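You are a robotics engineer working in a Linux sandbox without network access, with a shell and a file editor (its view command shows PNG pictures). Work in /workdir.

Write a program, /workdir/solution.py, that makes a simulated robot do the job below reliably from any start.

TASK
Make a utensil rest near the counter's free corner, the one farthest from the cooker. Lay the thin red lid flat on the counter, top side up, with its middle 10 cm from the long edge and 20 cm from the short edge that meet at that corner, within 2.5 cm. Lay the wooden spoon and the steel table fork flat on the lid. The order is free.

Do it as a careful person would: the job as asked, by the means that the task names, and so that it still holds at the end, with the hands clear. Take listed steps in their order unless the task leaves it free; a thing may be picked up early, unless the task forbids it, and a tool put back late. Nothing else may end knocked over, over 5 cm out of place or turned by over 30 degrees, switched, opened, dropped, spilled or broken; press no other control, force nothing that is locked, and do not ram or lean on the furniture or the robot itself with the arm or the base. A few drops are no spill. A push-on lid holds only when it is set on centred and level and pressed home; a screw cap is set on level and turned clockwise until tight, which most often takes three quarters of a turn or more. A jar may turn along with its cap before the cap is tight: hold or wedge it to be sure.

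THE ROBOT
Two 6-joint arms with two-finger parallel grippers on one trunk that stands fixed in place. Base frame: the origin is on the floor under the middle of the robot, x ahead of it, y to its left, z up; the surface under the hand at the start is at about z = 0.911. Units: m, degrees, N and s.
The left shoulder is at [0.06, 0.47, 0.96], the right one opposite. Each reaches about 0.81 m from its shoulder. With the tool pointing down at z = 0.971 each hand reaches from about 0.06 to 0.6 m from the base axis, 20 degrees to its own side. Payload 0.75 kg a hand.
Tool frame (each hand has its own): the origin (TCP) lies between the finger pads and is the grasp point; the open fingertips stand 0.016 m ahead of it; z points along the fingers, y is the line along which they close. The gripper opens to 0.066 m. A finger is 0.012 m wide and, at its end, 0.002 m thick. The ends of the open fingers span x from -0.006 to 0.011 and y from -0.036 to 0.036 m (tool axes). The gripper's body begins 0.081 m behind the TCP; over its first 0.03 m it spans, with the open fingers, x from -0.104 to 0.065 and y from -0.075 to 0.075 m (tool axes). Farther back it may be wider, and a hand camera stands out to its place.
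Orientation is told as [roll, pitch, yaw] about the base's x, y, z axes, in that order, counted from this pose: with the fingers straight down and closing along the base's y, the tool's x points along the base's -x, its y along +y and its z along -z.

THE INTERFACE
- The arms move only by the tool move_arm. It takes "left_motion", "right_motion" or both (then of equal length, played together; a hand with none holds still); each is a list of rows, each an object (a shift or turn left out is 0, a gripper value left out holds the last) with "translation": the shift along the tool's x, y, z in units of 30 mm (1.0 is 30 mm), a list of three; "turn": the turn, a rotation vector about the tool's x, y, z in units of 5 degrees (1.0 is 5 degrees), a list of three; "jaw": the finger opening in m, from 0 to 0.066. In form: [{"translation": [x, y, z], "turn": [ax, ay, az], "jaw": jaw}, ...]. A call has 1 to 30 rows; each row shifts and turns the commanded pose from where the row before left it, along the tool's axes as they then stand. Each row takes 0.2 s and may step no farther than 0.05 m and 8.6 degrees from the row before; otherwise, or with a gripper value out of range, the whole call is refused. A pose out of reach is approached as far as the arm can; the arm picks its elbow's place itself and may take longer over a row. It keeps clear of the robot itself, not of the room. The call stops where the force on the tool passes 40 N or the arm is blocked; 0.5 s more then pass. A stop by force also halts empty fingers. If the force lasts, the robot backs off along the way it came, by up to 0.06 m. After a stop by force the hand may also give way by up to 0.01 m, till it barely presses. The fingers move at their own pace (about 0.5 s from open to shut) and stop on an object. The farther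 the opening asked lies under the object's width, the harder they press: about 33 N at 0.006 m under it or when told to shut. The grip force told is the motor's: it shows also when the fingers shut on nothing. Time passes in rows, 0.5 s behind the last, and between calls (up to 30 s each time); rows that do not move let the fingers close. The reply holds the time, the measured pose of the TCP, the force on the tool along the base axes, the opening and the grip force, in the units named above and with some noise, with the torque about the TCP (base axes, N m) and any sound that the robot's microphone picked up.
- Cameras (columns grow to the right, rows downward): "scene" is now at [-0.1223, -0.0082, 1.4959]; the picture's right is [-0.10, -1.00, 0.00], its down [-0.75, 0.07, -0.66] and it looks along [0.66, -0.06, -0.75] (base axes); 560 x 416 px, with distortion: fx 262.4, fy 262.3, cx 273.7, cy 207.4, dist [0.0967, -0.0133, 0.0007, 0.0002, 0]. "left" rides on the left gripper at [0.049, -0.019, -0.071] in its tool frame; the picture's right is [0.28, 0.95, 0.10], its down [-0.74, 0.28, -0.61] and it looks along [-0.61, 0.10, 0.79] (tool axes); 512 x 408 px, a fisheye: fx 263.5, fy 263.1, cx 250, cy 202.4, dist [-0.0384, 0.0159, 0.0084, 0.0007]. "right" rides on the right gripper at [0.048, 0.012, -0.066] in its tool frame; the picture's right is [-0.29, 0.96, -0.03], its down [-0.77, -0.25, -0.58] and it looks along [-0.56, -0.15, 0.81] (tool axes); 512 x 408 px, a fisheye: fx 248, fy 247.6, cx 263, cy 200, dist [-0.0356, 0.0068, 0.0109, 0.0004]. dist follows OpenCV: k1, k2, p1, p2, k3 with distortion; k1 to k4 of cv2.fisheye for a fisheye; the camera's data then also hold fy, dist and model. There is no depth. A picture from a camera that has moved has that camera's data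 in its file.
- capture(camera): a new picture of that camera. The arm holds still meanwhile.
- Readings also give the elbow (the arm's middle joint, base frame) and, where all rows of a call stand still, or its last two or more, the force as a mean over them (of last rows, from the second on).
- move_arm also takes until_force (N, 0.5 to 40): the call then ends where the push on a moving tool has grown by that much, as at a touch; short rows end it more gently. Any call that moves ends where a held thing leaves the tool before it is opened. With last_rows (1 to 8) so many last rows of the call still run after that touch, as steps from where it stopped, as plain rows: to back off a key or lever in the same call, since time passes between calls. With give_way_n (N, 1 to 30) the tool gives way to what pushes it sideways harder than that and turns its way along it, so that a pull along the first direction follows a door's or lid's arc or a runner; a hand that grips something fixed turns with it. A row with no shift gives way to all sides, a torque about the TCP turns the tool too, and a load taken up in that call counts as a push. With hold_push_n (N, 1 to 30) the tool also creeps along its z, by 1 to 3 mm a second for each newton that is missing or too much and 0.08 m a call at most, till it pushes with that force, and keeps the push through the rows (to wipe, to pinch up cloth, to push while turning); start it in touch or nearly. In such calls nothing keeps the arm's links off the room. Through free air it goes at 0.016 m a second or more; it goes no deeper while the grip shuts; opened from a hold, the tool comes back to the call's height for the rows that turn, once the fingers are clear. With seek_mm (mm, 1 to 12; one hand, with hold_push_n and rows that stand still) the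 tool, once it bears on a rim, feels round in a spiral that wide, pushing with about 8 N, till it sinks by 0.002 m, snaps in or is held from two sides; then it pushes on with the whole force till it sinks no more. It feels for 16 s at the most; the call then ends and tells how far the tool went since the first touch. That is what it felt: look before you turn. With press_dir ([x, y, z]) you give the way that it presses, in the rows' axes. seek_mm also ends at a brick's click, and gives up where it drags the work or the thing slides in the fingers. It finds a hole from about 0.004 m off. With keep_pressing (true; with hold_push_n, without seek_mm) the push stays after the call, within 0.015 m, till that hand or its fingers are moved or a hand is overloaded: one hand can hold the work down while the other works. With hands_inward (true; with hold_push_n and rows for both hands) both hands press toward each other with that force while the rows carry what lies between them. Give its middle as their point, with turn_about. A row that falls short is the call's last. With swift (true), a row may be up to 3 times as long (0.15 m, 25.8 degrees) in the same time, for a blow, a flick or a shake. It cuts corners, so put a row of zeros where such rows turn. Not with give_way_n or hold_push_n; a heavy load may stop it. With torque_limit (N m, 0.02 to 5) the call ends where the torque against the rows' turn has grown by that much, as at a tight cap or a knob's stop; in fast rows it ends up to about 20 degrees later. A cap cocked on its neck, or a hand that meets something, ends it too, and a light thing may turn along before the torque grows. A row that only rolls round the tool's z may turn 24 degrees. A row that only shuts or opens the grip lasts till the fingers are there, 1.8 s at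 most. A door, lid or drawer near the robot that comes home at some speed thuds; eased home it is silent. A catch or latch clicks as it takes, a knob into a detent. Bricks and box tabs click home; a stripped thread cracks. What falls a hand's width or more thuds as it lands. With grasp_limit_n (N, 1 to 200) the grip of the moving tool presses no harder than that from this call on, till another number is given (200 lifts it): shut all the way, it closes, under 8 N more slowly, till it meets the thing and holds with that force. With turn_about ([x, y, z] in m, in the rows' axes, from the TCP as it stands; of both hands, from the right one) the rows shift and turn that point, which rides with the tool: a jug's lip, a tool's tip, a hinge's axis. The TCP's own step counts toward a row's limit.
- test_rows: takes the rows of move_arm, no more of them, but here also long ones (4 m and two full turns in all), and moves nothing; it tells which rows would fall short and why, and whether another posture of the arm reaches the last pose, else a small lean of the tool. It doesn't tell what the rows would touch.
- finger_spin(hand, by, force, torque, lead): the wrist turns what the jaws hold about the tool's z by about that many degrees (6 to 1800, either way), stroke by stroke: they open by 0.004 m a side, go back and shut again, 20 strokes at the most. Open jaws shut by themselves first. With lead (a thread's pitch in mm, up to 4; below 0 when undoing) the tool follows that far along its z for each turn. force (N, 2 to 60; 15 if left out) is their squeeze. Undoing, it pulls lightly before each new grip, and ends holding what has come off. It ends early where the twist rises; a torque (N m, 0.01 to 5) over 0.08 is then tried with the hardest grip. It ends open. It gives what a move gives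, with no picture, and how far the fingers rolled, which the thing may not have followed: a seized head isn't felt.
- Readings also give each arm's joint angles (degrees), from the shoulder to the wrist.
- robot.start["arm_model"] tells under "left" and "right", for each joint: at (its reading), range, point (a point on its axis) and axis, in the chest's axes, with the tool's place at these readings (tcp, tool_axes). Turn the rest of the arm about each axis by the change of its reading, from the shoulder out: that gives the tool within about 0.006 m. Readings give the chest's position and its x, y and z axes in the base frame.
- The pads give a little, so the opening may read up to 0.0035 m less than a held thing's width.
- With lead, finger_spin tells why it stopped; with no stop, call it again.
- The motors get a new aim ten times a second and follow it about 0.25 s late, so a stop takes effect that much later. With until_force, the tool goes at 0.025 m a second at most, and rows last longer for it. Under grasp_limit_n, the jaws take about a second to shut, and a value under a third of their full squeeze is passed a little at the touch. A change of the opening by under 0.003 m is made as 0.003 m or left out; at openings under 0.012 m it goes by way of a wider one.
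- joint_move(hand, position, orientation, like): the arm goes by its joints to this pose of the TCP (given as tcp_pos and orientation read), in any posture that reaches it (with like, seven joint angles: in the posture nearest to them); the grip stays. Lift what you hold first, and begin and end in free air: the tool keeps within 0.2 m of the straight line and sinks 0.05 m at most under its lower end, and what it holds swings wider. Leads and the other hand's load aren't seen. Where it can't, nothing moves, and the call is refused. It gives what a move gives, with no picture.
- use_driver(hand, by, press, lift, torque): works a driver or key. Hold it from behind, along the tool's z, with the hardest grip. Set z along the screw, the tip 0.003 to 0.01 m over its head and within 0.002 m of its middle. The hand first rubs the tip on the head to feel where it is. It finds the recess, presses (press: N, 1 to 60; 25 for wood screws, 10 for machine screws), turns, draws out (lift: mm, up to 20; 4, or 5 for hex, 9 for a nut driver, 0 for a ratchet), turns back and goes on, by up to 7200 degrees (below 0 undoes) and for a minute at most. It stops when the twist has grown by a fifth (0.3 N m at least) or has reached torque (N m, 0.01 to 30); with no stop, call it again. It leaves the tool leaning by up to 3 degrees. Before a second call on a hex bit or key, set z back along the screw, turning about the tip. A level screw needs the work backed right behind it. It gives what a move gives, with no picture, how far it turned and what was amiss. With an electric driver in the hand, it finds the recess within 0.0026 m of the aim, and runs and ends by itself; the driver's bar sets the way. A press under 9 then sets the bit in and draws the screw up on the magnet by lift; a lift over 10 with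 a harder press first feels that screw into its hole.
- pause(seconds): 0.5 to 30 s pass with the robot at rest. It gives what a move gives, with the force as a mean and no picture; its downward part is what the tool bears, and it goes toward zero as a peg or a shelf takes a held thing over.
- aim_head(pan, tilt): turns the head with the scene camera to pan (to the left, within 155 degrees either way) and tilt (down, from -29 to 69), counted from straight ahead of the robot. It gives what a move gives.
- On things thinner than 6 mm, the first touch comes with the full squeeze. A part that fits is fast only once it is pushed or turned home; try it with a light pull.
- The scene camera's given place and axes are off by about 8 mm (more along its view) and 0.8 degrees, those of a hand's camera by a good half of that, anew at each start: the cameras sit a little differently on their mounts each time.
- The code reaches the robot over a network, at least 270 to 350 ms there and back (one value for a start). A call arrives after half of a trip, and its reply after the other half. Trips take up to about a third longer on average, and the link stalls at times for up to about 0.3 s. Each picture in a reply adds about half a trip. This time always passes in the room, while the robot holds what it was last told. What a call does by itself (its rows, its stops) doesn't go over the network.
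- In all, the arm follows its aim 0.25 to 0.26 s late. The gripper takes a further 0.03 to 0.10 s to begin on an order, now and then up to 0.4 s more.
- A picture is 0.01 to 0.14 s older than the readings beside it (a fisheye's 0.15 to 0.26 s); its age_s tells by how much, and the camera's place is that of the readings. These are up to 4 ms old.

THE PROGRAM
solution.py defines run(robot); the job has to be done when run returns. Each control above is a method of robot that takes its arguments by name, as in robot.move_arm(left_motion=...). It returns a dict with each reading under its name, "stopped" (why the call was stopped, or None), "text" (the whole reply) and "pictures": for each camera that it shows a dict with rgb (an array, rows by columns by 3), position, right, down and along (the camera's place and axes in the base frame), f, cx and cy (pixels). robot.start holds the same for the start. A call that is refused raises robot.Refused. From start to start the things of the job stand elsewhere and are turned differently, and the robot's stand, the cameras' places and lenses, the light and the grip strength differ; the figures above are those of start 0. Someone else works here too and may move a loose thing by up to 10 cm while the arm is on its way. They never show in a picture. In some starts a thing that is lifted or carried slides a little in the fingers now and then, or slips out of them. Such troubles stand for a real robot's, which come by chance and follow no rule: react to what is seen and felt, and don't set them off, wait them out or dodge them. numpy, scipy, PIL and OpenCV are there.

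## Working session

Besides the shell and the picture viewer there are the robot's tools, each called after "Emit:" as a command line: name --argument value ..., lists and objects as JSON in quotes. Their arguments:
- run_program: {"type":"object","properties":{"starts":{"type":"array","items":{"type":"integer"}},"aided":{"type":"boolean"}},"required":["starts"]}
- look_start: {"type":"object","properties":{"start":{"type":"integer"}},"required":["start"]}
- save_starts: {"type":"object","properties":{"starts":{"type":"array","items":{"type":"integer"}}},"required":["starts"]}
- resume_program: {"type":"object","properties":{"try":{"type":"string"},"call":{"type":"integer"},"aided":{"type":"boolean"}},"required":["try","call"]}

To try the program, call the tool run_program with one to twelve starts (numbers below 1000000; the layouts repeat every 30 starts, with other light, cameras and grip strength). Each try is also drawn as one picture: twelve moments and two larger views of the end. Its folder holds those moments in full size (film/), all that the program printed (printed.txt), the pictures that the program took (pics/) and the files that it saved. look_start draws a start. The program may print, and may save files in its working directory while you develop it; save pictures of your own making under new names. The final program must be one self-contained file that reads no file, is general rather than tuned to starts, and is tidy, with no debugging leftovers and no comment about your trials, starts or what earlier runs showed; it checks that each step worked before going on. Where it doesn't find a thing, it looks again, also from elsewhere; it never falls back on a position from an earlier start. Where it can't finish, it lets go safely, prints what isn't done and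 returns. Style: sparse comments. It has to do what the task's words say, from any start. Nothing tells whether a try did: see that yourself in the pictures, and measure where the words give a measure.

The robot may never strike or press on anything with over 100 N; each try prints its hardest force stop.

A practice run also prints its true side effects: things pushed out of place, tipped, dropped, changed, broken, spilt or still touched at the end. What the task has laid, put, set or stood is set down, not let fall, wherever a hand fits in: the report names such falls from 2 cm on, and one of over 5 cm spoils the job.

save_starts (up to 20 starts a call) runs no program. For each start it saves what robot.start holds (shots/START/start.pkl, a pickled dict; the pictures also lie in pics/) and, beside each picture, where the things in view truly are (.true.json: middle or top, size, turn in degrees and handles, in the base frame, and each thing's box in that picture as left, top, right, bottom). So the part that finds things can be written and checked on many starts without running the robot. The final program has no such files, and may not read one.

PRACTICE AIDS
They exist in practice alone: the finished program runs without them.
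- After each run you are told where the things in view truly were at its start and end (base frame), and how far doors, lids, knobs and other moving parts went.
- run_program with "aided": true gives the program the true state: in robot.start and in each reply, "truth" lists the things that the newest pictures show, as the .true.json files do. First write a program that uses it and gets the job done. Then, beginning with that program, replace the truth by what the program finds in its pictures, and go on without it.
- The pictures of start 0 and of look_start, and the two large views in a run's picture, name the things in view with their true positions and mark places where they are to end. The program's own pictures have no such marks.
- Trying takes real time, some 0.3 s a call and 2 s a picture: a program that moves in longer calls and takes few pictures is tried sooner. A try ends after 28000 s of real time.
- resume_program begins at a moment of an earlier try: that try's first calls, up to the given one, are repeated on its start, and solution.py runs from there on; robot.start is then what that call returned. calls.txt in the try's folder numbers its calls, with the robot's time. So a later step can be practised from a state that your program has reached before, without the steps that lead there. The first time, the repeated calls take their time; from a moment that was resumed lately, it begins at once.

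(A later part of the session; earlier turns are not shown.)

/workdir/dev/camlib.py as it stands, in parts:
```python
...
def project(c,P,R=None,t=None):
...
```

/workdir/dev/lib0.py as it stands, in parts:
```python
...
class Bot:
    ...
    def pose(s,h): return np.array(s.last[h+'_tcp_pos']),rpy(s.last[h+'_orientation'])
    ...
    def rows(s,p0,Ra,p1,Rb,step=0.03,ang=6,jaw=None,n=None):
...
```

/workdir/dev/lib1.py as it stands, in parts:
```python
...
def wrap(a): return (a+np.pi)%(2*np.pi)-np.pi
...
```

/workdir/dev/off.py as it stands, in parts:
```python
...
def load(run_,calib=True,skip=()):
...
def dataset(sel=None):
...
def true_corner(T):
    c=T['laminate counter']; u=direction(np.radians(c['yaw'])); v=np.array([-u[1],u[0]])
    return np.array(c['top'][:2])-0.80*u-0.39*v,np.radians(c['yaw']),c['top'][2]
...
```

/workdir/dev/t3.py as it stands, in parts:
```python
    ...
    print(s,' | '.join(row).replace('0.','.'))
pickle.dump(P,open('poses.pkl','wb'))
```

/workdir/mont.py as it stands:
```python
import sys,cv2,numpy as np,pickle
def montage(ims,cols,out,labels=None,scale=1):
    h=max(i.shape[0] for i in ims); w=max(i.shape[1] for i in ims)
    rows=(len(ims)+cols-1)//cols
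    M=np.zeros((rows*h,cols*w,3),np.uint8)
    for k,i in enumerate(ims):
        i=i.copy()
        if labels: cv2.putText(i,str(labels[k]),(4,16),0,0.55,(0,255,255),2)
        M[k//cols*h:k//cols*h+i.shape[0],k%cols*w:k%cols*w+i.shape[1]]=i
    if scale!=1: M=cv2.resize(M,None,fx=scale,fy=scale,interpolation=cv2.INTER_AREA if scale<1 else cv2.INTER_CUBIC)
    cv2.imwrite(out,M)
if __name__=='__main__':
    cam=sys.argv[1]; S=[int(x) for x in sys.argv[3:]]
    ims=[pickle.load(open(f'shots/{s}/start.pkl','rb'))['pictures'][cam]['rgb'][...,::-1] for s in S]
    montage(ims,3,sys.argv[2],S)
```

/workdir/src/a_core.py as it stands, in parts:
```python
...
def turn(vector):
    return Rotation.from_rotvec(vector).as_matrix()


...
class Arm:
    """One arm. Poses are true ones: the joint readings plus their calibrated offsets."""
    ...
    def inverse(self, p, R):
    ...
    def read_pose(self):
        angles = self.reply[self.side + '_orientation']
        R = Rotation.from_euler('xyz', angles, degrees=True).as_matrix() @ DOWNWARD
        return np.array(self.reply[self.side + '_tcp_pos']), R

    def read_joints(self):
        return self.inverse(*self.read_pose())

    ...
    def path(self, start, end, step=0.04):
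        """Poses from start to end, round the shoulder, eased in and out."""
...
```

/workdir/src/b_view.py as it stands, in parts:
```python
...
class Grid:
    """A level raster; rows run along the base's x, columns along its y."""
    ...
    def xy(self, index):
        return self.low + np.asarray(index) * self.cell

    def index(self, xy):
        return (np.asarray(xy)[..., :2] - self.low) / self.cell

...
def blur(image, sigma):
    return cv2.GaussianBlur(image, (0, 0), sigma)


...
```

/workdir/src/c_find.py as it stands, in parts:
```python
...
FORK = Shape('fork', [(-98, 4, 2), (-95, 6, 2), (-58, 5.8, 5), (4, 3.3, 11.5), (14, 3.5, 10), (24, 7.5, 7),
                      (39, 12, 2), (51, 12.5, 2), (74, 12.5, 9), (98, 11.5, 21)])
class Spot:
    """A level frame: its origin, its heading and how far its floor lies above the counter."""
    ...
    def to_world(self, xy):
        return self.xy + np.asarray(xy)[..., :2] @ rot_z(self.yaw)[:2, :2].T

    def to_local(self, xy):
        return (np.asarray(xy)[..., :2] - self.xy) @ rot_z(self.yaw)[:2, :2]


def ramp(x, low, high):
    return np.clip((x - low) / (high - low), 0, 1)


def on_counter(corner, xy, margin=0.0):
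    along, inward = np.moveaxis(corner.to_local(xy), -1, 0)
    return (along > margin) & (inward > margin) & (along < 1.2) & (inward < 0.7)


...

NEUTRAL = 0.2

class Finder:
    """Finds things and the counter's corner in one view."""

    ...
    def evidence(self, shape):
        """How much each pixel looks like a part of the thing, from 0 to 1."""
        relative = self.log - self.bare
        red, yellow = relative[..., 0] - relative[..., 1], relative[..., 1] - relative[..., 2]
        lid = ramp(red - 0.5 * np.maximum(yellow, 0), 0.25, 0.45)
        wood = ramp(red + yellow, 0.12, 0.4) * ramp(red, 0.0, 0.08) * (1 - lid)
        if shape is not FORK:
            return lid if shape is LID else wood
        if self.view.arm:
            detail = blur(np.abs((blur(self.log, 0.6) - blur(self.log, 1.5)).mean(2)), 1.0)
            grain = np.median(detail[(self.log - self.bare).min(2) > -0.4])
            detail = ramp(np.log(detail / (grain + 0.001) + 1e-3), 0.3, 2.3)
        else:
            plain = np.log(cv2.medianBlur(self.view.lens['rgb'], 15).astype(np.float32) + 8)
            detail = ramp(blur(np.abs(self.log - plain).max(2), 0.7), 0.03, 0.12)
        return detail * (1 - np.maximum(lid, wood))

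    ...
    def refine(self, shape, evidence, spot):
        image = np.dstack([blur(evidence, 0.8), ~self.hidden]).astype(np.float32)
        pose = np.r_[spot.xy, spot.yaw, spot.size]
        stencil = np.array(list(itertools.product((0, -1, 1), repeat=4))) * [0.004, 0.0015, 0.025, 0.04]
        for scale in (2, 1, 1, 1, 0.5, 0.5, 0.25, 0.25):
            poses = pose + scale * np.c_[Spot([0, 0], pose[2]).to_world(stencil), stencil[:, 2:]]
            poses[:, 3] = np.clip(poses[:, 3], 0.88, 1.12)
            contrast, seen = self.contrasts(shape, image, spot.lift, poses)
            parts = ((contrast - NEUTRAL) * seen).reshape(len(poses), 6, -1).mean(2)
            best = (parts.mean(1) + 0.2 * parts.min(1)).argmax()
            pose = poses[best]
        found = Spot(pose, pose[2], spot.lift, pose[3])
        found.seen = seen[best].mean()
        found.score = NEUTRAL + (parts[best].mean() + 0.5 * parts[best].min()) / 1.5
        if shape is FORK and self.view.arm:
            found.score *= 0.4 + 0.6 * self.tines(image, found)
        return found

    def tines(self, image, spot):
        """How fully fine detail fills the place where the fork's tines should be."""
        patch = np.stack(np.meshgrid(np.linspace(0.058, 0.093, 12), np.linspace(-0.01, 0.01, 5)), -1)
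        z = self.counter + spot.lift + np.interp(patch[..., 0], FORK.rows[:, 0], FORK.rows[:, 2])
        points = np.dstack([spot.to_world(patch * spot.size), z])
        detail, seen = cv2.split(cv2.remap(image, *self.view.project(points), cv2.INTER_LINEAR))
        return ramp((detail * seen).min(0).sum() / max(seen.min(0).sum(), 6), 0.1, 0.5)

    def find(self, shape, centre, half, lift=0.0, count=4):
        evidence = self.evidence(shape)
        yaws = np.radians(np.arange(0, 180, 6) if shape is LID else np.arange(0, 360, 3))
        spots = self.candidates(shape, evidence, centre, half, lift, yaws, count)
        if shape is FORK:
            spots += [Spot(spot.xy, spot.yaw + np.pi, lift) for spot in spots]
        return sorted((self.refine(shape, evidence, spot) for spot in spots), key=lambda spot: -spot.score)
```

View /workdir/v/a.png

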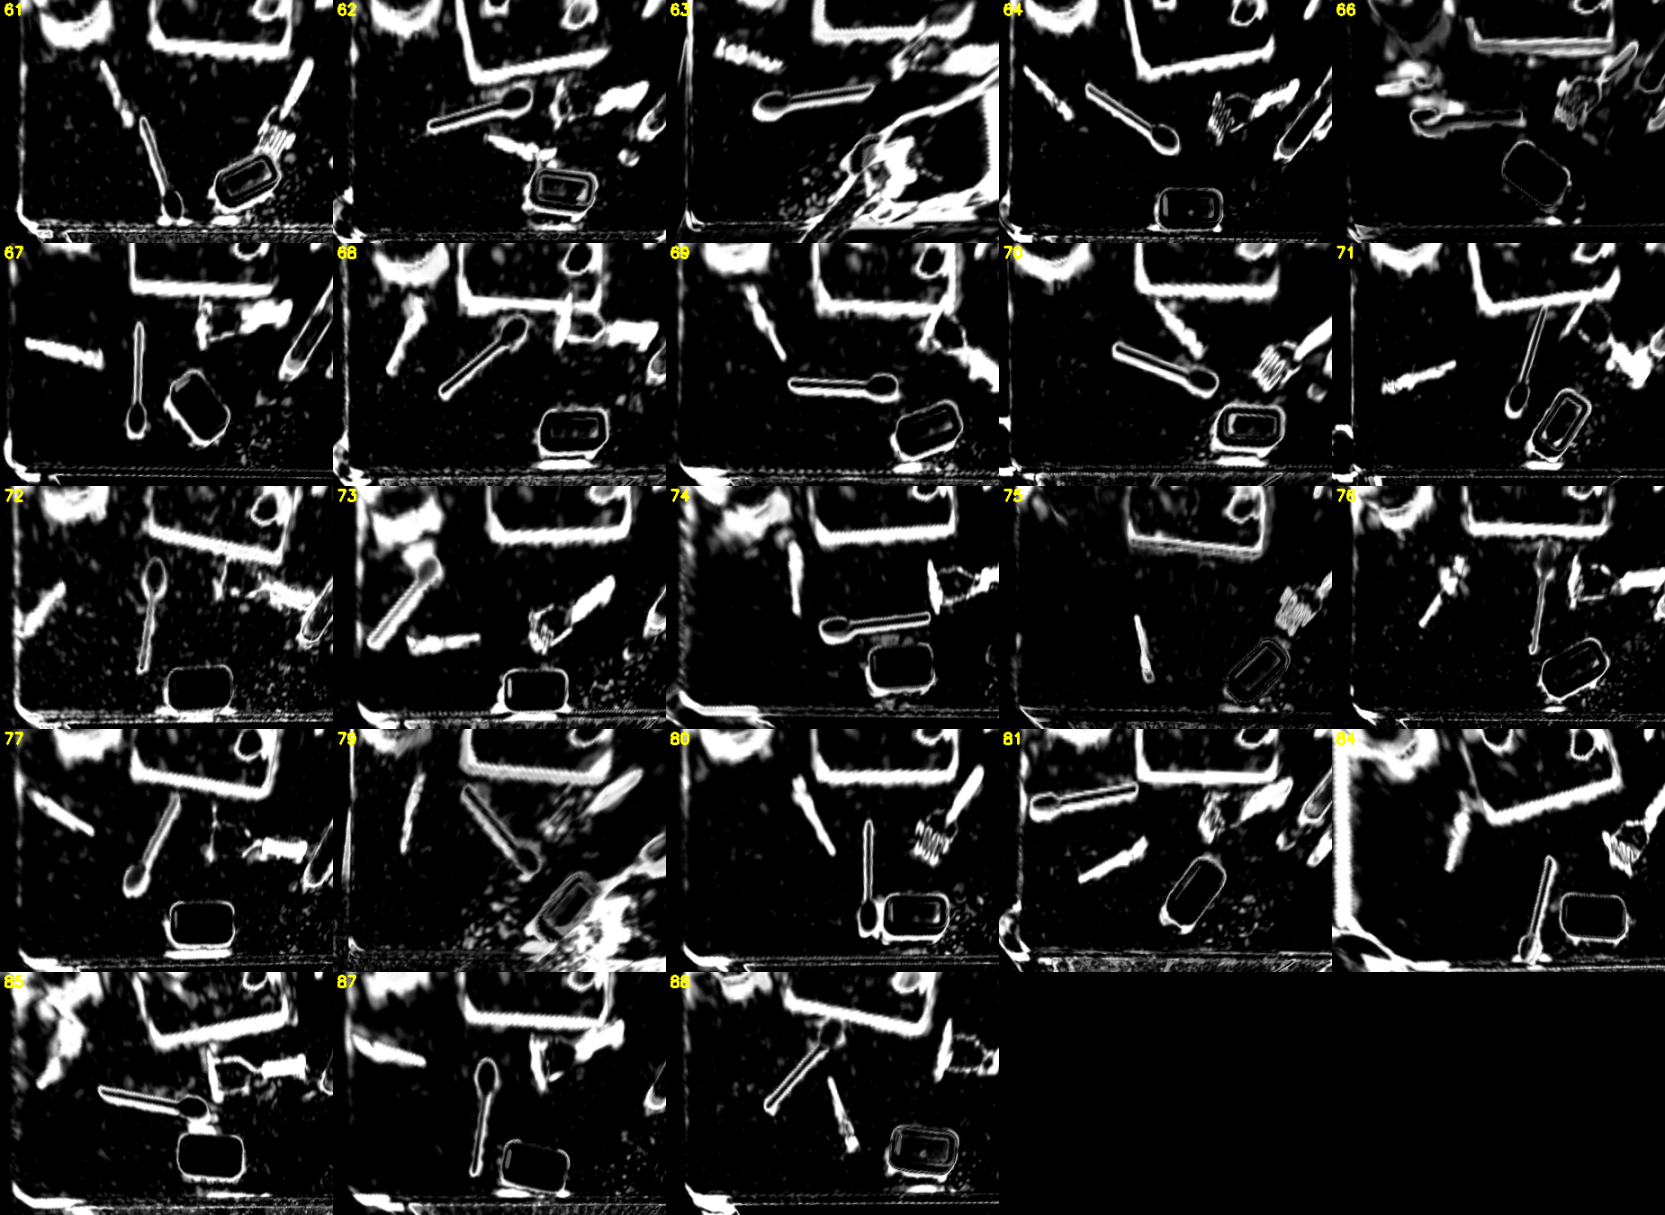

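```bash
cd /workdir; python3 - <<'E'
s=open('src/c_find.py').read()
s=s.replace("""        lid = ramp(red - 0.5 * np.maximum(yellow, 0), 0.25, 0.45)
        wood = ramp(red + yellow, 0.12, 0.4) * ramp(red, 0.0, 0.08) * (1 - lid)
""","""        lid = ramp(red - 0.5 * np.maximum(yellow, 0), 0.2, 0.4)
        warmth = np.maximum(red + yellow, 0) * (1 - lid)
        width = 101 if self.view.arm else 19
        warmth -= cv2.morphologyEx(blur(warmth, 1.5), cv2.MORPH_OPEN, np.ones((width, width), np.uint8))
        wood = ramp(warmth, 0.06, 0.3) * ramp(red, 0.02, 0.1) * ramp(yellow, -0.02, 0.06)
""")
open('src/c_find.py','w').write(s)
E
cd dev; for a in "spoon hand" "spoon scene" "lid hand" "lid scene"; do echo $a; python3 t2.py $a | sed 's/\[[^]]*\] size/size/; s/flip.*//; s/seen//; s/size//; s/score//; s/other//' | tr '\n' ';'; echo; done
cat > t4.py <<'E'
from off import *
P=pickle.load(open('poses.pkl','rb')); R=[]
Finder.tines=lambda *a:1
for s,arms,cal,V,T in dataset():
    k,y,z=true_corner(T); K=Spot(k,y); xy,yaw,size=P[s,'fork',False]
    for v in V:
        if not v.arm: continue
        F=Finder(v,cal.counter); p,Rc=v.pose(); ev=F.evidence(FORK).astype(np.float32)
        for x in F.find(FORK,p[:2],0.25,count=6):
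            if x.score<0.25 or not on_counter(K,x.xy): continue
            d=np.linalg.norm(x.xy-xy); true=d<0.025 and abs(wrap(x.yaw-yaw))<0.15
            g=np.stack(np.meshgrid(np.arange(-0.13,0.1305,0.001),np.arange(-0.03,0.0305,0.001)),-1)
            z=cal.counter+np.interp(g[...,0],FORK.rows[:,0],FORK.rows[:,2]); uv=v.project(np.dstack([x.to_world(g*x.size),z]))
            R.append(dict(s=s,i=v.i,tag=v.tag,true=true,d=d,score=x.score,seen=x.seen,range=np.linalg.norm(np.r_[x.xy,cal.counter]-p),log=cv2.remap(F.log,*uv,cv2.INTER_LINEAR).astype(np.float16),ev=cv2.remap(ev,*uv,cv2.INTER_LINEAR).astype(np.float16),vis=cv2.remap((~F.hidden).astype(np.float32),*uv,cv2.INTER_LINEAR)>0.99))
pickle.dump(R,open('cands.pkl','wb')); print(len(R),sum(r['true'] for r in R))
E
time python3 t4.py
```

```text
spoon hand
61  1.056  0.67  1.00  [0.33 0.2 ] ;62  1.017  0.82  1.00  [0.38 0.14] ;63  0.967  0.83  1.00  [0.42 0.15] ;64  0.987  0.81  1.00  [0.4  0.15] ;66  0.997  0.61  0.93  [0.33 0.2 ] ;67  0.997  0.90  1.00  [0.43 0.15] ;68  0.997  0.86  1.00  [0.2  0.12] ;69  0.997  0.84  1.00  [0.2  0.16] ;70  1.007  0.82  1.00  [0.2  0.15] ;71  0.997  0.89  1.00  [0.43 0.2 ] ;72  0.997  0.84  1.00  [0.4 0.2] ;73  0.997  0.80  1.00  [0.43 0.2 ] ;74  0.997  0.79  1.00  [0.37 0.2 ] ;75  0.997  0.76  1.00  [0.37 0.2 ] ;76  0.997  0.87  1.00  [0.2 0.2] ;77  0.967  0.84  1.00  [0.41 0.2 ] ;79  1.007  0.75  1.00  [0.2 0.2] ;80  0.997  0.79  0.94  [0.2 0.2] ;81  0.977  0.89  1.00  [0.2 0.2] ;84  0.997  0.81  1.00  [0.19 0.15] ;85  1.007  0.88  1.00  [0.2 0.2] ;87  1.007  0.86  1.00  [0.45 0.15] ;88  1.046  0.59  1.00  [0.2 0.2] ;
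spoon scene
61  0.977  0.85  1.00  [0.26 0.26] ;62  0.967  0.64  1.00  [0.18 0.16] ;63  1.007  0.64  1.00  [0.5  0.34] ;64  0.987  0.73  1.00  [0.32 0.15] ;66  1.007  0.38  1.00  [0.31 0.26] ;67  0.957  0.82  1.00  [0.34 0.26] ;68  0.987  0.75  1.00  [0.19 0.18] ;69  0.977  0.68  1.00  [0.15 0.15] ;70  0.997  0.67  1.00  [0.15 0.14] ;71  0.997  0.89  1.00  [0.44 0.19] ;72  0.967  0.68  1.00  [0.19 0.18] ;73  0.887  0.49  1.00  [0.18 0.14] ;74  0.987  0.70  1.00  [0.37 0.17] ;75  0.967  0.85  1.00  [0.36 0.32] ;76  0.907  0.71  1.00  [0.18 0.17] ;77  0.897  0.60  1.00  [0.2  0.18] ;79  0.997  0.44  1.00  [0.22 0.16] ;80  0.997  0.89  1.00  [0.27 0.21] ;81  0.957  0.60  1.00  [0.23 0.14] ;84  0.987  0.51  1.00  [0.41 0.2 ] ;85  1.007  0.72  1.00  [0.15 0.15] ;87  1.007  0.83  1.00  [0.18 0.13] ;88  1.017  0.72  1.00  [0.2  0.19] ;
lid hand
61  0.996  0.84  0.97  [0.17 0.13] ;62  0.996  0.74  0.91  [0.2 0.2] ;63  0.996  0.80  0.94  [0.2 0.2] ;64  0.996  0.93  1.00  [0.22 0.2 ] ;66  1.006  0.89  1.00  [0.2 0.2] ;67  0.996  0.89  0.98  [0.09 0.09] ;68  0.976  0.79  0.94  [0.2 0.2] ;69  1.006  0.73  0.90  [0.2 0.2] ;70  0.996  0.86  0.96  [0.19 0.1 ] ;71  0.996  0.84  0.96  [0.2 0.2] ;72  0.996  0.76  0.92  [0.2 0.2] ;73  1.006  0.89  1.00  [0.2 0.2] ;74  0.996  0.81  0.96  [0.15 0.09] ;75  0.996  0.79  0.93  [0.2  0.16] ;76  1.006  0.83  0.96  [0.11 0.09] ;77  0.996  0.85  0.99  [0.2  0.17] ;79  1.006  0.82  0.96  [0.2 0.2] ;80  1.006  0.80  0.93  [0.2 0.2] ;81  1.006  0.83  0.94  [0.2 0.2] ;84  0.996  0.78  0.91  [0.2  0.08] ;85  0.996  0.84  0.96  [0.15 0.09] ;87  1.006  0.90  0.99  [0.2 0.2] ;88  0.996  0.80  0.94  [0.2 0.2] ;
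lid scene
61  0.937  0.83  1.00  [0.09 0.07] ;62  0.928  0.82  1.00  [0.12 0.11] ;63  0.859  0.16  1.00  [0.1 0.1] ;64  0.967  0.91  1.00  [0.07 0.03] ;66  0.996  0.87  1.00  [0.06 0.06] ;67  0.976  0.81  1.00  [0.02 0.02] ;68  0.986  0.85  1.00  [0.18 0.05] ;69  0.967  0.88  1.00  [0.1  0.07] ;70  0.947  0.83  1.00  [0.11 0.11] ;71  0.957  0.81  1.00  [0.15 0.12] ;72  0.976  0.88  1.00  [0.09 0.06] ;73  0.957  0.88  1.00  [0.23 0.05] ;74  0.976  0.87  1.00  [0.01 0.01] ;75  0.957  0.88  1.00  [0.13 0.1 ] ;76  0.996  0.91  1.00  [0.06 0.05] ;77  0.986  0.88  1.00  [0.02 0.02] ;79  0.937  0.62  1.00  [0.08 0.08] ;80  0.976  0.89  1.00  [0.05 0.05] ;81  0.967  0.84  1.00  [0.1  0.07] ;84  0.967  0.88  1.00  [0.03 0.02] ;85  0.986  0.88  1.00  [0.07 0.05] ;87  0.996  0.89  1.00  [0.13 0.03] ;88  0.996  0.83  1.00  [0.05 0.04] ;
1486 73
real	1m5.048s
user	1m4.568s
sys	0m0.606s
```

```bash
cd /workdir/dev; cat > t5.py <<'E'
import pickle,numpy as np,cv2,sys
sys.path.insert(0,'..')
from mont import montage
R=pickle.load(open('cands.pkl','rb'))
t=np.arange(-30,31)
def feats(r):
    g=r['log'].astype(np.float32).mean(2); ev=r['ev'].astype(np.float32); vis=r['vis']
    sl=slice(130+58,130+94,3)
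    P=g[30-13:30+14,sl]; V=vis[30-13:30+14,sl].all(0)
    if V.sum()<5: return None
    P=P[:,V]; D=np.diff(P,axis=0); tt=np.arange(len(D)); D=D-D.mean(0)
    c=np.abs(np.exp(2j*np.pi*tt/PITCH)@D)**2*2/len(D); frac=(c/((D**2).sum(0)+len(D)*0.01**2)).mean()
    fill=ev[30-10:30+11:5,sl][:,V].min(0).mean()
    ends=max(ev[25:36,0:22].mean(),ev[20:41,-22:].mean())
    return frac,fill,ends
for PITCH in(6.5,7,7.5,8): print(PITCH,np.median([f[0] for f in(feats(r) for r in R if r['true']) if f]))
PITCH=7.3
rows=[(r,feats(r)) for r in R]
print('TRUE')
for r,f in sorted([x for x in rows if x[0]['true'] and x[1]],key=lambda x:x[1][0])[:28]: print(r['s'],r['tag'][:6],'sc %.2f seen %.2f rng %.2f'%(r['score'],r['seen'],r['range']),np.round(f,2))
print('FALSE')
F=sorted([x for x in rows if not x[0]['true'] and x[1]],key=lambda x:-x[0]['score']*min(x[1][0],0.4))[:20]
for r,f in F: print(r['s'],r['tag'][:6],'sc %.2f seen %.2f rng %.2f d %.2f'%(r['score'],r['seen'],r['range'],r['d']),np.round(f,2))
print(np.sort([r['score'] for r,f in rows if not r['true']])[-12:].round(2))
E
python3 t5.py
```

```text
6.5 0.4986135275809634
7 0.5522501102567485
7.5 0.4266642239426397
8 0.2697111262875862
TRUE
69 cal sc 0.40 seen 0.92 rng 0.37 [0.09 0.72 0.48]
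88 lid sc 0.38 seen 0.77 rng 0.33 [0.18 0.65 0.37]
61 wooden sc 0.52 seen 1.00 rng 0.34 [0.19 0.7  0.04]
75 cal sc 0.63 seen 0.92 rng 0.26 [0.22 0.96 0.32]
81 wooden sc 0.47 seen 1.00 rng 0.30 [0.22 0.72 0.01]
68 cal sc 0.72 seen 1.00 rng 0.29 [0.25 0.73 0.07]
72 corner sc 0.59 seen 1.00 rng 0.38 [0.26 0.47 0.15]
75 cal sc 0.71 seen 1.00 rng 0.22 [0.27 0.67 0.01]
81 fork sc 0.73 seen 1.00 rng 0.25 [0.27 0.92 0.  ]
81 cal sc 0.54 seen 0.94 rng 0.34 [0.3  0.77 0.97]
67 fork sc 0.52 seen 1.00 rng 0.24 [0.31 0.82 0.  ]
68 cal sc 0.67 seen 1.00 rng 0.36 [0.33 0.55 0.1 ]
62 cal sc 0.31 seen 0.55 rng 0.31 [0.33 0.73 0.9 ]
79 fork sc 0.63 seen 1.00 rng 0.25 [0.33 0.66 0.  ]
72 fork sc 0.65 seen 1.00 rng 0.25 [0.34 0.88 0.15]
75 cal sc 0.50 seen 1.00 rng 0.24 [0.36 0.34 0.  ]
70 wooden sc 0.45 seen 1.00 rng 0.33 [0.36 0.65 0.64]
75 fork sc 0.64 seen 1.00 rng 0.23 [0.38 0.91 0.  ]
70 cal sc 0.77 seen 1.00 rng 0.39 [0.4  0.93 0.41]
70 fork sc 0.43 seen 1.00 rng 0.24 [0.41 0.8  0.23]
72 cal sc 0.33 seen 0.60 rng 0.34 [0.41 0.82 0.48]
76 cal sc 0.64 seen 1.00 rng 0.30 [0.42 0.51 0.02]
64 fork sc 0.46 seen 1.00 rng 0.23 [0.43 0.52 0.01]
74 fork sc 0.49 seen 1.00 rng 0.23 [0.43 0.61 0.  ]
64 cal sc 0.60 seen 1.00 rng 0.35 [0.43 0.61 0.04]
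80 cal sc 0.65 seen 1.00 rng 0.39 [0.45 0.8  0.43]
76 cal sc 0.68 seen 1.00 rng 0.25 [0.45 0.62 0.04]
81 cal sc 0.44 seen 1.00 rng 0.32 [0.46 0.85 0.  ]
FALSE
68 cal sc 0.52 seen 1.00 rng 0.34 d 0.03 [0.25 0.39 0.82]
69 corner sc 0.60 seen 1.00 rng 0.32 d 0.39 [0.2  0.42 0.74]
69 corner sc 0.57 seen 1.00 rng 0.29 d 0.41 [0.19 0.29 0.41]
74 lid sc 0.26 seen 0.52 rng 0.34 d 0.39 [0.52 0.85 0.05]
76 cal sc 0.35 seen 1.00 rng 0.25 d 0.01 [0.29 0.08 0.84]
76 cal sc 0.32 seen 1.00 rng 0.30 d 0.01 [0.29 0.02 0.72]
79 cal sc 0.42 seen 1.00 rng 0.26 d 0.59 [0.22 0.   0.9 ]
71 fork sc 0.31 seen 0.52 rng 0.26 d 0.14 [0.29 0.5  0.64]
73 cal sc 0.39 seen 1.00 rng 0.32 d 0.03 [0.22 0.12 0.97]
76 cal sc 0.44 seen 0.76 rng 0.28 d 0.35 [0.18 0.   0.97]
75 cal sc 0.35 seen 0.74 rng 0.23 d 0.39 [0.23 0.   0.65]
70 corner sc 0.48 seen 0.92 rng 0.28 d 0.53 [0.16 0.08 0.07]
71 fork sc 0.33 seen 1.00 rng 0.26 d 0.01 [0.23 0.14 0.34]
71 cal sc 0.41 seen 1.00 rng 0.37 d 0.25 [0.18 0.   0.75]
77 fork sc 0.43 seen 0.83 rng 0.26 d 0.17 [0.18 0.   0.84]
71 corner sc 0.41 seen 0.63 rng 0.29 d 0.26 [0.18 0.05 0.59]
71 cal sc 0.46 seen 1.00 rng 0.35 d 0.28 [0.16 0.   0.95]
77 fork sc 0.32 seen 1.00 rng 0.23 d 0.01 [0.22 0.15 1.  ]
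77 cal sc 0.54 seen 0.96 rng 0.32 d 0.53 [0.13 0.26 0.92]
76 lid sc 0.44 seen 0.99 rng 0.32 d 0.36 [0.16 0.   0.8 ]
[0.52 0.52 0.53 0.53 0.53 0.54 0.54 0.54 0.55 0.56 0.57 0.6 ]
```

```bash
cd /workdir; python3 - <<'E'
s=open('src/c_find.py').read()
a=s.index("    def tines("); b=s.index("    def find(")
s=s[:a]+'''    def tines(self, image, spot):
        """How clearly there are stripes where the fork's tines should be, from 0 to 1."""
        patch = np.stack(np.meshgrid(np.linspace(0.058, 0.093, 12), np.arange(-13, 14) / 1000), -1)
        z = self.counter + spot.lift + np.interp(patch[..., 0], FORK.rows[:, 0], FORK.rows[:, 2])
        pixels = self.view.project(np.dstack([spot.to_world(patch * spot.size), z]))
        detail, seen = cv2.split(cv2.remap(image, *pixels, cv2.INTER_LINEAR))
        steps = np.diff(cv2.remap(self.log, *pixels, cv2.INTER_LINEAR).mean(2), axis=0)
        wave = np.exp(2j * np.pi * np.arange(len(steps)) / 6.9) / len(steps)
        striped = 2 * abs(wave @ (steps - steps.mean(0))) ** 2 / (steps.var(0) + 1e-4)
        weight = seen.min(0) / max(seen.min(0).sum(), 6)
        return ramp(striped @ weight, 0.1, 0.33) * ramp(detail[3::5].min(0) @ weight, 0.1, 0.45)

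'''+s[b:]
s=s.replace("0.4 + 0.6 * self.tines","0.3 + 0.7 * self.tines")
s+='''
    def find_corner(self, guess, half, swing):
        """The counter's corner near the guess, with its x along the long edge and its y along the short one."""
        cell, lengths = (0.0015, (0.25, 0.13)) if self.view.arm else (0.005, (0.6, 0.45))
        grid = Grid(-np.asarray(half), np.add(half, lengths), cell)
        rows, columns = np.round(2 * np.asarray(half) / cell).astype(int) - 2
        image = np.dstack([self.log, ~self.hidden]).astype(np.float32)
        best = None
        for yaw in guess.yaw + np.radians(np.linspace(-swing, swing, 25)):
            frame, points = Spot(guess.xy, yaw), grid.points(self.counter)
            points[..., :2] = frame.to_world(points)
            flat = blur(cv2.remap(image, *self.view.project(points), cv2.INTER_LINEAR), 1)
            score = 1
            for along, length in enumerate(lengths):
                inner, outer = np.roll(flat, -1, 1 - along), np.roll(flat, 1, 1 - along)
                step = inner - outer
                edge = np.maximum(step[..., :3].mean(2) + 2 * (step[..., 0] - step[..., 2]), step[..., :3].mean(2))
                edge = edge / (abs(edge) + 0.15) * (inner[..., 3] * outer[..., 3] > 0.98)
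                total = np.cumsum(edge, along)
                first, last = int(0.03 / cell), int(length / cell)
                mean = (np.roll(total, -last, along) - np.roll(total, -first, along)) / (last - first)
                score = score * np.sqrt(np.maximum(mean[:rows, :columns], 0))
            if best is None or score.max() > best.score:
                best = Spot(frame.to_world(grid.xy(np.unravel_index(score.argmax(), score.shape))), yaw)
                best.score = score.max()
        # Seen from outside, the outline is the lower edge of the worktop.
        position = self.view.pose()[0]
        best.xy = best.to_world(np.maximum(-best.to_local(position), 0) * WORKTOP / (position[2] - self.counter))
        return best
'''
s=s.replace("NEUTRAL = 0.2\n","NEUTRAL = 0.2\nWORKTOP = 0.035\n\n")
open('src/c_find.py','w').write(s)
E
cd dev; cat > t6.py <<'E'
from off import *
for s,arms,cal,V,T in dataset():
    k,y,z=true_corner(T); K=Spot(k,y); out=[]
    for v in [v for v in V if v.tag=='scene'][:2]+[v for v in V if v.tag=='corner']:
        t0=time.time(); F=Finder(v,cal.counter)
        c=F.find_corner(c,(0.06,0.06),4) if v.arm else F.find_corner(Spot([0.3,0.35],-np.pi/2),(0.75,0.2),15)
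        out.append('%5.0f %4.0f %4.1f sc %.2f'%(*K.to_local(c.xy)*1000,np.degrees(c.yaw-y),c.score))
    print(s,' | '.join(out),'%.2fs'%(time.time()-t0), V[0].last['head pan, tilt'])
E
python3 t6.py
```

```text
61    10    6  0.0 sc 0.68 |     5    5  0.0 sc 0.69 |     4   -2  0.3 sc 0.73 0.16s [6.9, 43.9]
62    -2    2  0.3 sc 0.72 |     3    1  0.3 sc 0.72 |    -3  -12  1.3 sc 0.74 0.15s [-24.0, 46.5]
63    44   20  4.3 sc 0.53 |    24    8  0.5 sc 0.52 |     9    0 -0.2 sc 0.45 0.14s [-40.7, 38.8]
64   -19   -5 -0.5 sc 0.68 |   -24   -6 -0.5 sc 0.69 |    -0   -2 -0.5 sc 0.74 0.15s [6.7, 51.2]
66     2   23  0.3 sc 0.59 |     2   22  0.3 sc 0.58 |     5   -9  1.3 sc 0.48 0.15s [17.5, 46.0]
67   -26    3 -0.8 sc 0.72 |   -26    8 -0.8 sc 0.72 |     2   14 -1.4 sc 0.78 0.15s [17.2, 42.2]
68    -9   -8  1.0 sc 0.70 |    -9   -9  1.0 sc 0.70 |    -8   -1  1.3 sc 0.77 0.14s [-6.1, 45.1]
69   605   17  0.0 sc 0.43 |  -384 -173  0.0 sc 0.44 |  -333 -114  4.0 sc 0.10 0.14s [-4.7, 38.1]
70   -17    6  0.5 sc 0.68 |   -22   26  0.5 sc 0.67 |     1    2  0.2 sc 0.73 0.15s [-18.0, 46.3]
71     6   -4  0.3 sc 0.64 |     6   -4  0.3 sc 0.65 |    11   11 -1.1 sc 0.69 0.15s [-2.0, 45.5]
72   -11   -9  0.3 sc 0.72 |    -6   -8  0.3 sc 0.70 |     3   -7  0.3 sc 0.79 0.15s [-2.5, 38.4]
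73    22   -9  1.0 sc 0.69 |    22   -9  1.0 sc 0.69 |    -1  -10  0.7 sc 0.76 0.16s [12.7, 40.0]
74    -8   36  0.0 sc 0.70 |    -8   36  0.0 sc 0.70 |     1   10 -1.0 sc 0.66 0.15s [31.4, 41.7]
75    -5   32 -1.2 sc 0.57 |    -5   36 -1.2 sc 0.58 |     3   16 -1.9 sc 0.71 0.15s [4.1, 52.3]
76     3   23 -0.5 sc 0.61 |     3   23 -0.5 sc 0.62 |     5    0  0.5 sc 0.78 0.16s [2.7, 47.8]
77    -1    8  0.5 sc 0.60 |    -1    7  0.5 sc 0.60 |     3   -5  0.2 sc 0.70 0.15s [24.0, 47.1]
79    -2   34 -0.8 sc 0.67 |     2   34 -0.8 sc 0.65 |     0    3  0.2 sc 0.75 0.16s [-21.3, 42.6]
80    -2   13  0.0 sc 0.75 |    -2   14  0.0 sc 0.74 |     6    0  0.0 sc 0.79 0.16s [11.8, 38.1]
81    11   10 -0.2 sc 0.77 |     6   10 -0.2 sc 0.76 |    -2    1 -0.2 sc 0.72 0.16s [-16.6, 39.3]
84    -1    6  0.0 sc 0.65 |    -1    6  0.0 sc 0.64 |    -6   -8  1.3 sc 0.49 0.15s [34.5, 47.4]
85   -15   -4  0.0 sc 0.72 |   -10   -3  0.0 sc 0.71 |     5    7 -1.3 sc 0.76 0.15s [18.7, 39.4]
87   332   35 -4.0 sc 0.50 |   334   72 -6.5 sc 0.51 |   354   78 -8.8 sc 0.31 0.15s [17.6, 50.4]
88     1   36  0.2 sc 0.69 |     1   35  0.2 sc 0.69 |     1   -1 -0.4 sc 0.74 0.13s [-1.1, 46.6]
```

```bash
cd /workdir; python3 - <<'E'
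s=open('src/c_find.py').read()
a=s.index("    def find_corner(")
s=s[:a]+'''    def find_corner(self, guess, half, swing):
        """The counter's corner near the guess, with its x along the long edge and its y along the short one."""
        cell, lengths = (0.0015, (170, 90)) if self.view.arm else (0.005, (120, 90))
        bend, beyond = int(0.03 / cell), 40
        half = np.asarray(half)
        grid = Grid(-half - beyond * cell, half + np.multiply(lengths, cell), cell)
        window = tuple(slice(beyond + 2, -length - 2) for length in lengths)
        image = np.dstack([self.log.mean(2), self.log[..., 0] - self.log[..., 2], ~self.hidden]).astype(np.float32)
        best = None
        for yaw in guess.yaw + np.radians(np.linspace(-swing, swing, 25)):
            frame, points = Spot(guess.xy, yaw), grid.points(self.counter)
            points[..., :2] = frame.to_world(points)
            flat = blur(cv2.remap(image, *self.view.project(points), cv2.INTER_LINEAR), 1)
            score = 1
            for along, length in enumerate(lengths):
                inner, outer = np.roll(flat, -1, 1 - along), np.roll(flat, 1, 1 - along)
                brighter, warmer, _ = cv2.split(inner - outer)
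                edge = np.maximum(brighter, -0.5 * brighter) + 3 * np.maximum(warmer, 0)
                total = np.cumsum(edge / (edge + 0.1) * (inner[..., 2] * outer[..., 2] > 0.98), along)
                ahead = (np.roll(total, -length, along) - np.roll(total, -bend, along)) / (length - bend)
                behind = (total - np.roll(total, beyond, along)) / beyond
                score = score * np.sqrt(np.maximum(ahead - 0.4 * behind, 0)[window])
            if best is None or score.max() > best.score:
                peak = np.add(np.unravel_index(score.argmax(), score.shape), beyond + 2)
                best = Spot(frame.to_world(grid.xy(peak)), yaw)
                best.score = score.max()
        # Seen from outside, the outline is the lower edge of the worktop.
        position = self.view.pose()[0]
        best.xy = best.to_world(np.maximum(-best.to_local(position), 0) * WORKTOP / (position[2] - self.counter))
        return best
'''
s=s.replace("WORKTOP = 0.035","WORKTOP = 0.03")
open('src/c_find.py','w').write(s)
E
cd dev; python3 t6.py | cut -c1-82
```

```text
61    10    2  0.0 sc 0.71 |     5    2  0.0 sc 0.71 |     5   -4  1.0 sc 0.76 0.0
62    15 -151  2.8 sc 0.73 |    12 -151  1.5 sc 0.72 |    62  -93  5.5 sc 0.08 0.0
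63   -93  -50 -9.5 sc 0.60 |   -94  -55 -9.5 sc 0.58 |   -63   -2 -5.5 sc 0.42 0.0
64   -20  -14 -0.5 sc 0.73 |   -25  -15 -0.5 sc 0.75 |    -0   -3 -0.2 sc 0.80 0.0
66     2   19  0.3 sc 0.61 |     2   18  0.3 sc 0.60 |     6  -10  1.9 sc 0.50 0.0
67   -26   -0 -0.8 sc 0.75 |   -26    5 -0.8 sc 0.76 |     3   12 -0.8 sc 0.83 0.0
68   -14  -12  1.0 sc 0.73 |   -14  -12  1.0 sc 0.73 |   -10    2  0.3 sc 0.81 0.0
69   -19   19  0.0 sc 0.55 |  -384 -175  0.0 sc 0.58 |  -349 -117  4.0 sc 0.10 0.0
70   -17    3  0.5 sc 0.69 |   -22    2  0.5 sc 0.68 |     1    2  0.2 sc 0.80 0.0
71   -14 -120 -3.5 sc 0.67 |   -14 -121 -3.5 sc 0.69 |   -44  -65  0.5 sc 0.01 0.0
72   -11  -12  0.3 sc 0.76 |    -6  -12  0.3 sc 0.74 |     3   -7  0.6 sc 0.82 0.0
73    22  -12  1.0 sc 0.72 |    17   -6 -0.2 sc 0.72 |    -1   -9  0.1 sc 0.83 0.0
74    -8    6  0.0 sc 0.68 |    -8    6  0.0 sc 0.67 |     1   10 -1.0 sc 0.68 0.0
75   351 -171  2.5 sc 0.70 |   351 -171  2.5 sc 0.66 |   310 -227 -1.5 sc 0.00 0.0
76     3   -1 -0.5 sc 0.64 |     3   -1 -0.5 sc 0.65 |     5    2 -0.2 sc 0.83 0.0
77    -1  -16  0.5 sc 0.66 |    -1  -17  0.5 sc 0.66 |     2   -4 -0.5 sc 0.78 0.0
79   -64  -66 -5.7 sc 0.65 |   -54  -66 -5.7 sc 0.65 |    -2  -35 -1.7 sc 0.53 0.0
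80     4    2  1.2 sc 0.77 |     4    3  1.2 sc 0.77 |     5    1 -0.4 sc 0.84 0.0
81    22 -101  2.2 sc 0.74 |     3  -75 -1.5 sc 0.73 |    -1  -22 -0.5 sc 0.39 0.0
84    -1    3  0.0 sc 0.68 |     9  -30  1.3 sc 0.67 |    -5   -8  1.3 sc 0.51 0.0
85   -15   -7  0.0 sc 0.76 |   -10   -7  0.0 sc 0.74 |     7    5 -0.7 sc 0.81 0.0
87   333   58 -4.0 sc 0.64 |   335   57 -5.2 sc 0.65 |   351   75 -7.2 sc 0.35 0.0
88     6   -0  0.2 sc 0.73 |     1    5  0.2 sc 0.72 |     2   -3  0.2 sc 0.81 0.0
```

```bash
cd /workdir; python3 - <<'E'
s=open('src/c_find.py').read()
a=s.index("    def find_corner(")
s=s[:a]+'''    def edges(self, frame, grid):
        """Evidence that the worktop begins at each cell, going along the frame's x and along its y."""
        relative = self.log - self.bare
        image = np.dstack([relative.mean(2), relative[..., 0] - relative[..., 2], ~self.hidden]).astype(np.float32)
        points = grid.points(self.counter)
        points[..., :2] = frame.to_world(points)
        flat = blur(cv2.remap(image, *self.view.project(points), cv2.INTER_LINEAR), 1)
        found = []
        for axis in (0, 1):
            inner, outer = np.roll(flat, -1, axis), np.roll(flat, 1, axis)
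            brighter, warmer, _ = cv2.split(inner - outer)
            step = np.maximum(brighter, 0 if axis else -0.5 * brighter) + 2 * np.maximum(warmer, 0)
            pale = ramp(np.roll(flat[..., 0], -6, axis), -0.8, -0.45)
            found.append(step / (step + 0.15) * pale * (inner[..., 2] * outer[..., 2] > 0.98))
        return found

    def find_corner(self, guess, half, swing):
        """The counter's corner near the guess, with its x along the long edge and its y along the short one."""
        cell, length = (0.0015, 90) if self.view.arm else (0.005, 80)
        grid = Grid([-half[0] - 40 * cell, -half[1]], np.add(half, [0.25, length * cell]), cell)
        frames = [Spot(guess.xy, guess.yaw + a) for a in np.radians(np.linspace(-swing, swing, 41))]
        frame = max(frames, key=lambda frame: self.edges(frame, grid)[1][:, 2:-length].mean(0).max())
        short, long = self.edges(frame, grid)
        j = 2 + long[:, 2:-length].mean(0).argmax()
        bend = int(0.03 / cell)
        stretch = ndi.uniform_filter1d(long[:, j], 40)
        begins = np.roll(stretch, -20 - bend) - np.roll(stretch, 20)
        score = np.sqrt(short[:, j + bend:j + length].mean(1) * np.maximum(begins, 0))[40:-40 - bend]
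        corner = Spot(frame.to_world(grid.xy([40 + score.argmax(), j])), frame.yaw)
        corner.score = score.max()
        # Seen from outside, the outline is the worktop's lower edge.
        position = self.view.pose()[0]
        corner.xy = corner.to_world(np.maximum(-corner.to_local(position), 0) * WORKTOP / (position[2] - self.counter))
        return corner
'''
open('src/c_find.py','w').write(s)
E
cd dev; sed -i 's/Spot(\[0.3,0.35\],-np.pi\/2),(0.75,0.2),15/Spot([0.33,0.2],-np.pi\/2),(0.95,0.15),14/' t6.py; python3 t6.py | cut -c1-84
```

```text
61     7   26 -0.1 sc 0.65 |     7   25 -0.1 sc 0.63 |     4   -2  0.3 sc 0.72 0.36s
62     1   -2  0.5 sc 0.62 |     1   -3  0.5 sc 0.62 |    -3  -11  0.9 sc 0.72 0.41s
63    13   32 -1.9 sc 0.51 |    14   28 -1.2 sc 0.53 |     9   -0  0.2 sc 0.45 0.28s
64   -23   17 -0.9 sc 0.61 |   -23   16 -0.9 sc 0.59 |    -1   -1 -0.7 sc 0.70 0.27s
66     5   17  0.3 sc 0.55 |     5   17  0.3 sc 0.54 |     5   -9  1.1 sc 0.52 0.28s
67   -25   22 -0.6 sc 0.64 |   -25   27 -0.6 sc 0.65 |     2   15 -1.6 sc 0.75 0.28s
68    -9  -17  1.0 sc 0.62 |    -9  -17  1.0 sc 0.62 |    -8   -1  1.4 sc 0.75 0.26s
69   -19   27 -0.7 sc 0.46 |   -14   22 -0.7 sc 0.45 |     1    7 -0.7 sc 0.56 0.28s
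70   -20   30  0.0 sc 0.57 |   -20   24  0.0 sc 0.54 |     1    3  0.2 sc 0.70 0.29s
71     4   12  0.3 sc 0.52 |     4   17  0.3 sc 0.55 |    13   10 -0.3 sc 0.66 0.28s
72    -8   13  0.5 sc 0.67 |    -8   14  0.5 sc 0.63 |     4   -7  0.7 sc 0.76 0.26s
73    22    9  1.0 sc 0.65 |    21   14  1.0 sc 0.63 |    -1  -10  0.6 sc 0.74 0.27s
74   -11   35 -0.6 sc 0.69 |   -11   35 -0.6 sc 0.69 |     2   10 -0.6 sc 0.55 0.27s
75    -1    6 -1.4 sc 0.48 |    -1    2 -0.7 sc 0.48 |     2   18 -2.5 sc 0.69 0.26s
76     1    2 -0.8 sc 0.53 |     2   -6 -0.1 sc 0.52 |     6   -0  0.9 sc 0.75 0.29s
77     3  -17  0.9 sc 0.51 |     3  -17  0.9 sc 0.54 |     3   -4 -0.1 sc 0.65 0.29s
79    -3   34 -1.3 sc 0.51 |     1   35 -1.3 sc 0.52 |    -1    5 -0.3 sc 0.76 0.28s
80    -1    7  0.7 sc 0.73 |    -1    7  0.7 sc 0.73 |     5    1 -0.3 sc 0.77 0.26s
81    10   32 -0.4 sc 0.65 |     5   32 -0.4 sc 0.64 |    -3    2 -0.2 sc 0.71 0.30s
84     6  -30  0.8 sc 0.46 |     6  -25  0.8 sc 0.43 |    -6   -7  1.2 sc 0.41 0.28s
85   -13   16  0.1 sc 0.69 |   -13  -10  0.1 sc 0.67 |     4    8 -1.7 sc 0.72 0.30s
87   -16    7 -0.3 sc 0.39 |   -11    1 -0.3 sc 0.37 |    -0   -8  1.7 sc 0.60 0.27s
88     1    1  0.4 sc 0.61 |     6    1  0.4 sc 0.60 |     0   -1 -0.4 sc 0.71 0.27s
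```

```bash
cd /workdir; python3 - <<'E'
s=open('src/c_find.py').read()
a=s.index("        # Seen from outside")
s=s[:a]+"        return corner\n"
s=s.replace("WORKTOP = 0.03\n","")
open('src/c_find.py','w').write(s)
E
cd dev; cat > t7.py <<'E'
from off import *
np.set_printoptions(precision=2,suppress=True,linewidth=150)
for d in sorted(glob.glob('../runs/01[23]_*'))[:8]:
    L=pickle.load(open(d+'/log.pkl','rb'))
    class R_: start=L[0][2]
    for side in('left','right'):
        A=Arm(R_,side); p,R=A.read_pose(); q=A.inverse(p,R); X=[];Y=[];Q=[]; trace=[]
        for n,k,r in L:
            if n!='move_arm' or side+'_motion' not in k: continue
            seg=[]
            for row in k[side+'_motion']:
                p=p+R@np.array(row.get('translation',[0,0,0]))*0.03; R=R@turn(np.radians(5*np.array(row.get('turn',[0,0,0])))); seg.append(A.inverse(p,R))
            A.reply=r; trace.append((np.array(seg),A.read_joints()))
        if len(trace)<6: continue
        out=[]
        for j in range(6):
            best=None
            for f in np.radians(np.arange(0.02,2.5,0.04)):
                x=q[j]; res=[];G=[]
                for seg,rd in trace:
                    for a in seg[:,j]: x=np.clip(x,a-f,a+f)
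                    res.append(rd[j]-x); a=seg[-1]; G.append([1,np.sin(a[1])] if j==1 else [1])
                c,*_=np.linalg.lstsq(np.array(G),np.array(res),rcond=None); e=np.std(res-np.array(G)@c)
                if best is None or e<best[0]: best=(e,f,c)
            out.append('f%.2f %s e%.2f'%(np.degrees(best[1]),np.degrees(best[2]),np.degrees(best[0])))
        print(d[-2:],side[0],' | '.join(out))
E
python3 t7.py
```

```text
61 l f0.02 [0.23] e0.18 | f0.66 [0.1  0.91] e0.13 | f0.02 [-0.08] e0.30 | f0.02 [-0.2] e0.25 | f0.26 [0.21] e0.19 | f0.14 [0.22] e0.21
61 r f0.06 [-0.46] e0.34 | f0.98 [-0.14  1.13] e0.14 | f0.30 [0.24] e0.27 | f0.06 [0.56] e0.22 | f0.10 [0.] e0.14 | f0.22 [-0.37] e0.43
62 l f0.02 [0.12] e0.36 | f0.70 [0.85 0.2 ] e0.44 | f0.38 [-0.05] e0.19 | f0.14 [0.13] e0.55 | f0.18 [0.14] e0.16 | f0.10 [0.05] e0.37
62 r f0.02 [-0.1] e0.22 | f0.62 [0.23 1.4 ] e0.35 | f0.26 [0.06] e0.48 | f0.02 [0.12] e0.24 | f0.26 [0.] e0.14 | f0.10 [-0.02] e0.30
63 r f0.06 [-0.35] e0.16 | f0.66 [0.41 0.98] e0.31 | f0.42 [0.1] e0.35 | f0.14 [0.5] e0.21 | f0.10 [0.23] e0.22 | f0.10 [-0.18] e0.26
64 l f0.02 [0.26] e0.16 | f0.90 [0.08 1.2 ] e0.18 | f0.10 [0.07] e0.42 | f0.02 [-0.33] e0.26 | f0.34 [0.12] e0.29 | f0.10 [0.08] e0.28
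64 r f0.06 [-0.3] e0.26 | f1.02 [-0.17  1.35] e0.13 | f0.10 [0.25] e0.40 | f0.14 [0.33] e0.24 | f0.14 [-0.11] e0.21 | f0.14 [-0.29] e0.31
66 l f0.02 [0.25] e0.34 | f0.78 [-0.13  1.26] e0.21 | f0.02 [0.14] e0.27 | f0.02 [-0.25] e0.31 | f0.26 [-0.03] e0.32 | f0.14 [0.15] e0.41
66 r f0.02 [0.33] e0.52 | f0.66 [-0.01  2.29] e0.55 | f0.10 [0.17] e0.28 | f0.02 [-0.5] e0.70 | f0.14 [0.04] e0.23 | f0.18 [0.29] e0.56
67 l f0.02 [0.29] e0.21 | f1.02 [-0.29  1.69] e0.18 | f0.10 [0.32] e0.48 | f0.06 [-0.34] e0.27 | f0.26 [0.] e0.34 | f0.14 [0.22] e0.32
67 r f0.02 [0.23] e0.59 | f1.02 [0.08 1.63] e0.32 | f0.42 [0.51] e0.30 | f0.02 [-0.53] e0.75 | f0.10 [-0.28] e0.25 | f0.26 [0.08] e0.52
68 l f0.06 [0.33] e0.35 | f0.82 [0.29 0.58] e0.48 | f0.02 [-0.17] e0.43 | f0.18 [-0.56] e0.32 | f0.18 [0.16] e0.35 | f0.06 [0.22] e0.34
68 r f0.02 [-0.27] e0.33 | f0.78 [-0.17  1.26] e0.35 | f0.18 [0.37] e0.68 | f0.06 [0.29] e0.29 | f0.22 [-0.05] e0.20 | f0.14 [-0.21] e0.45
```

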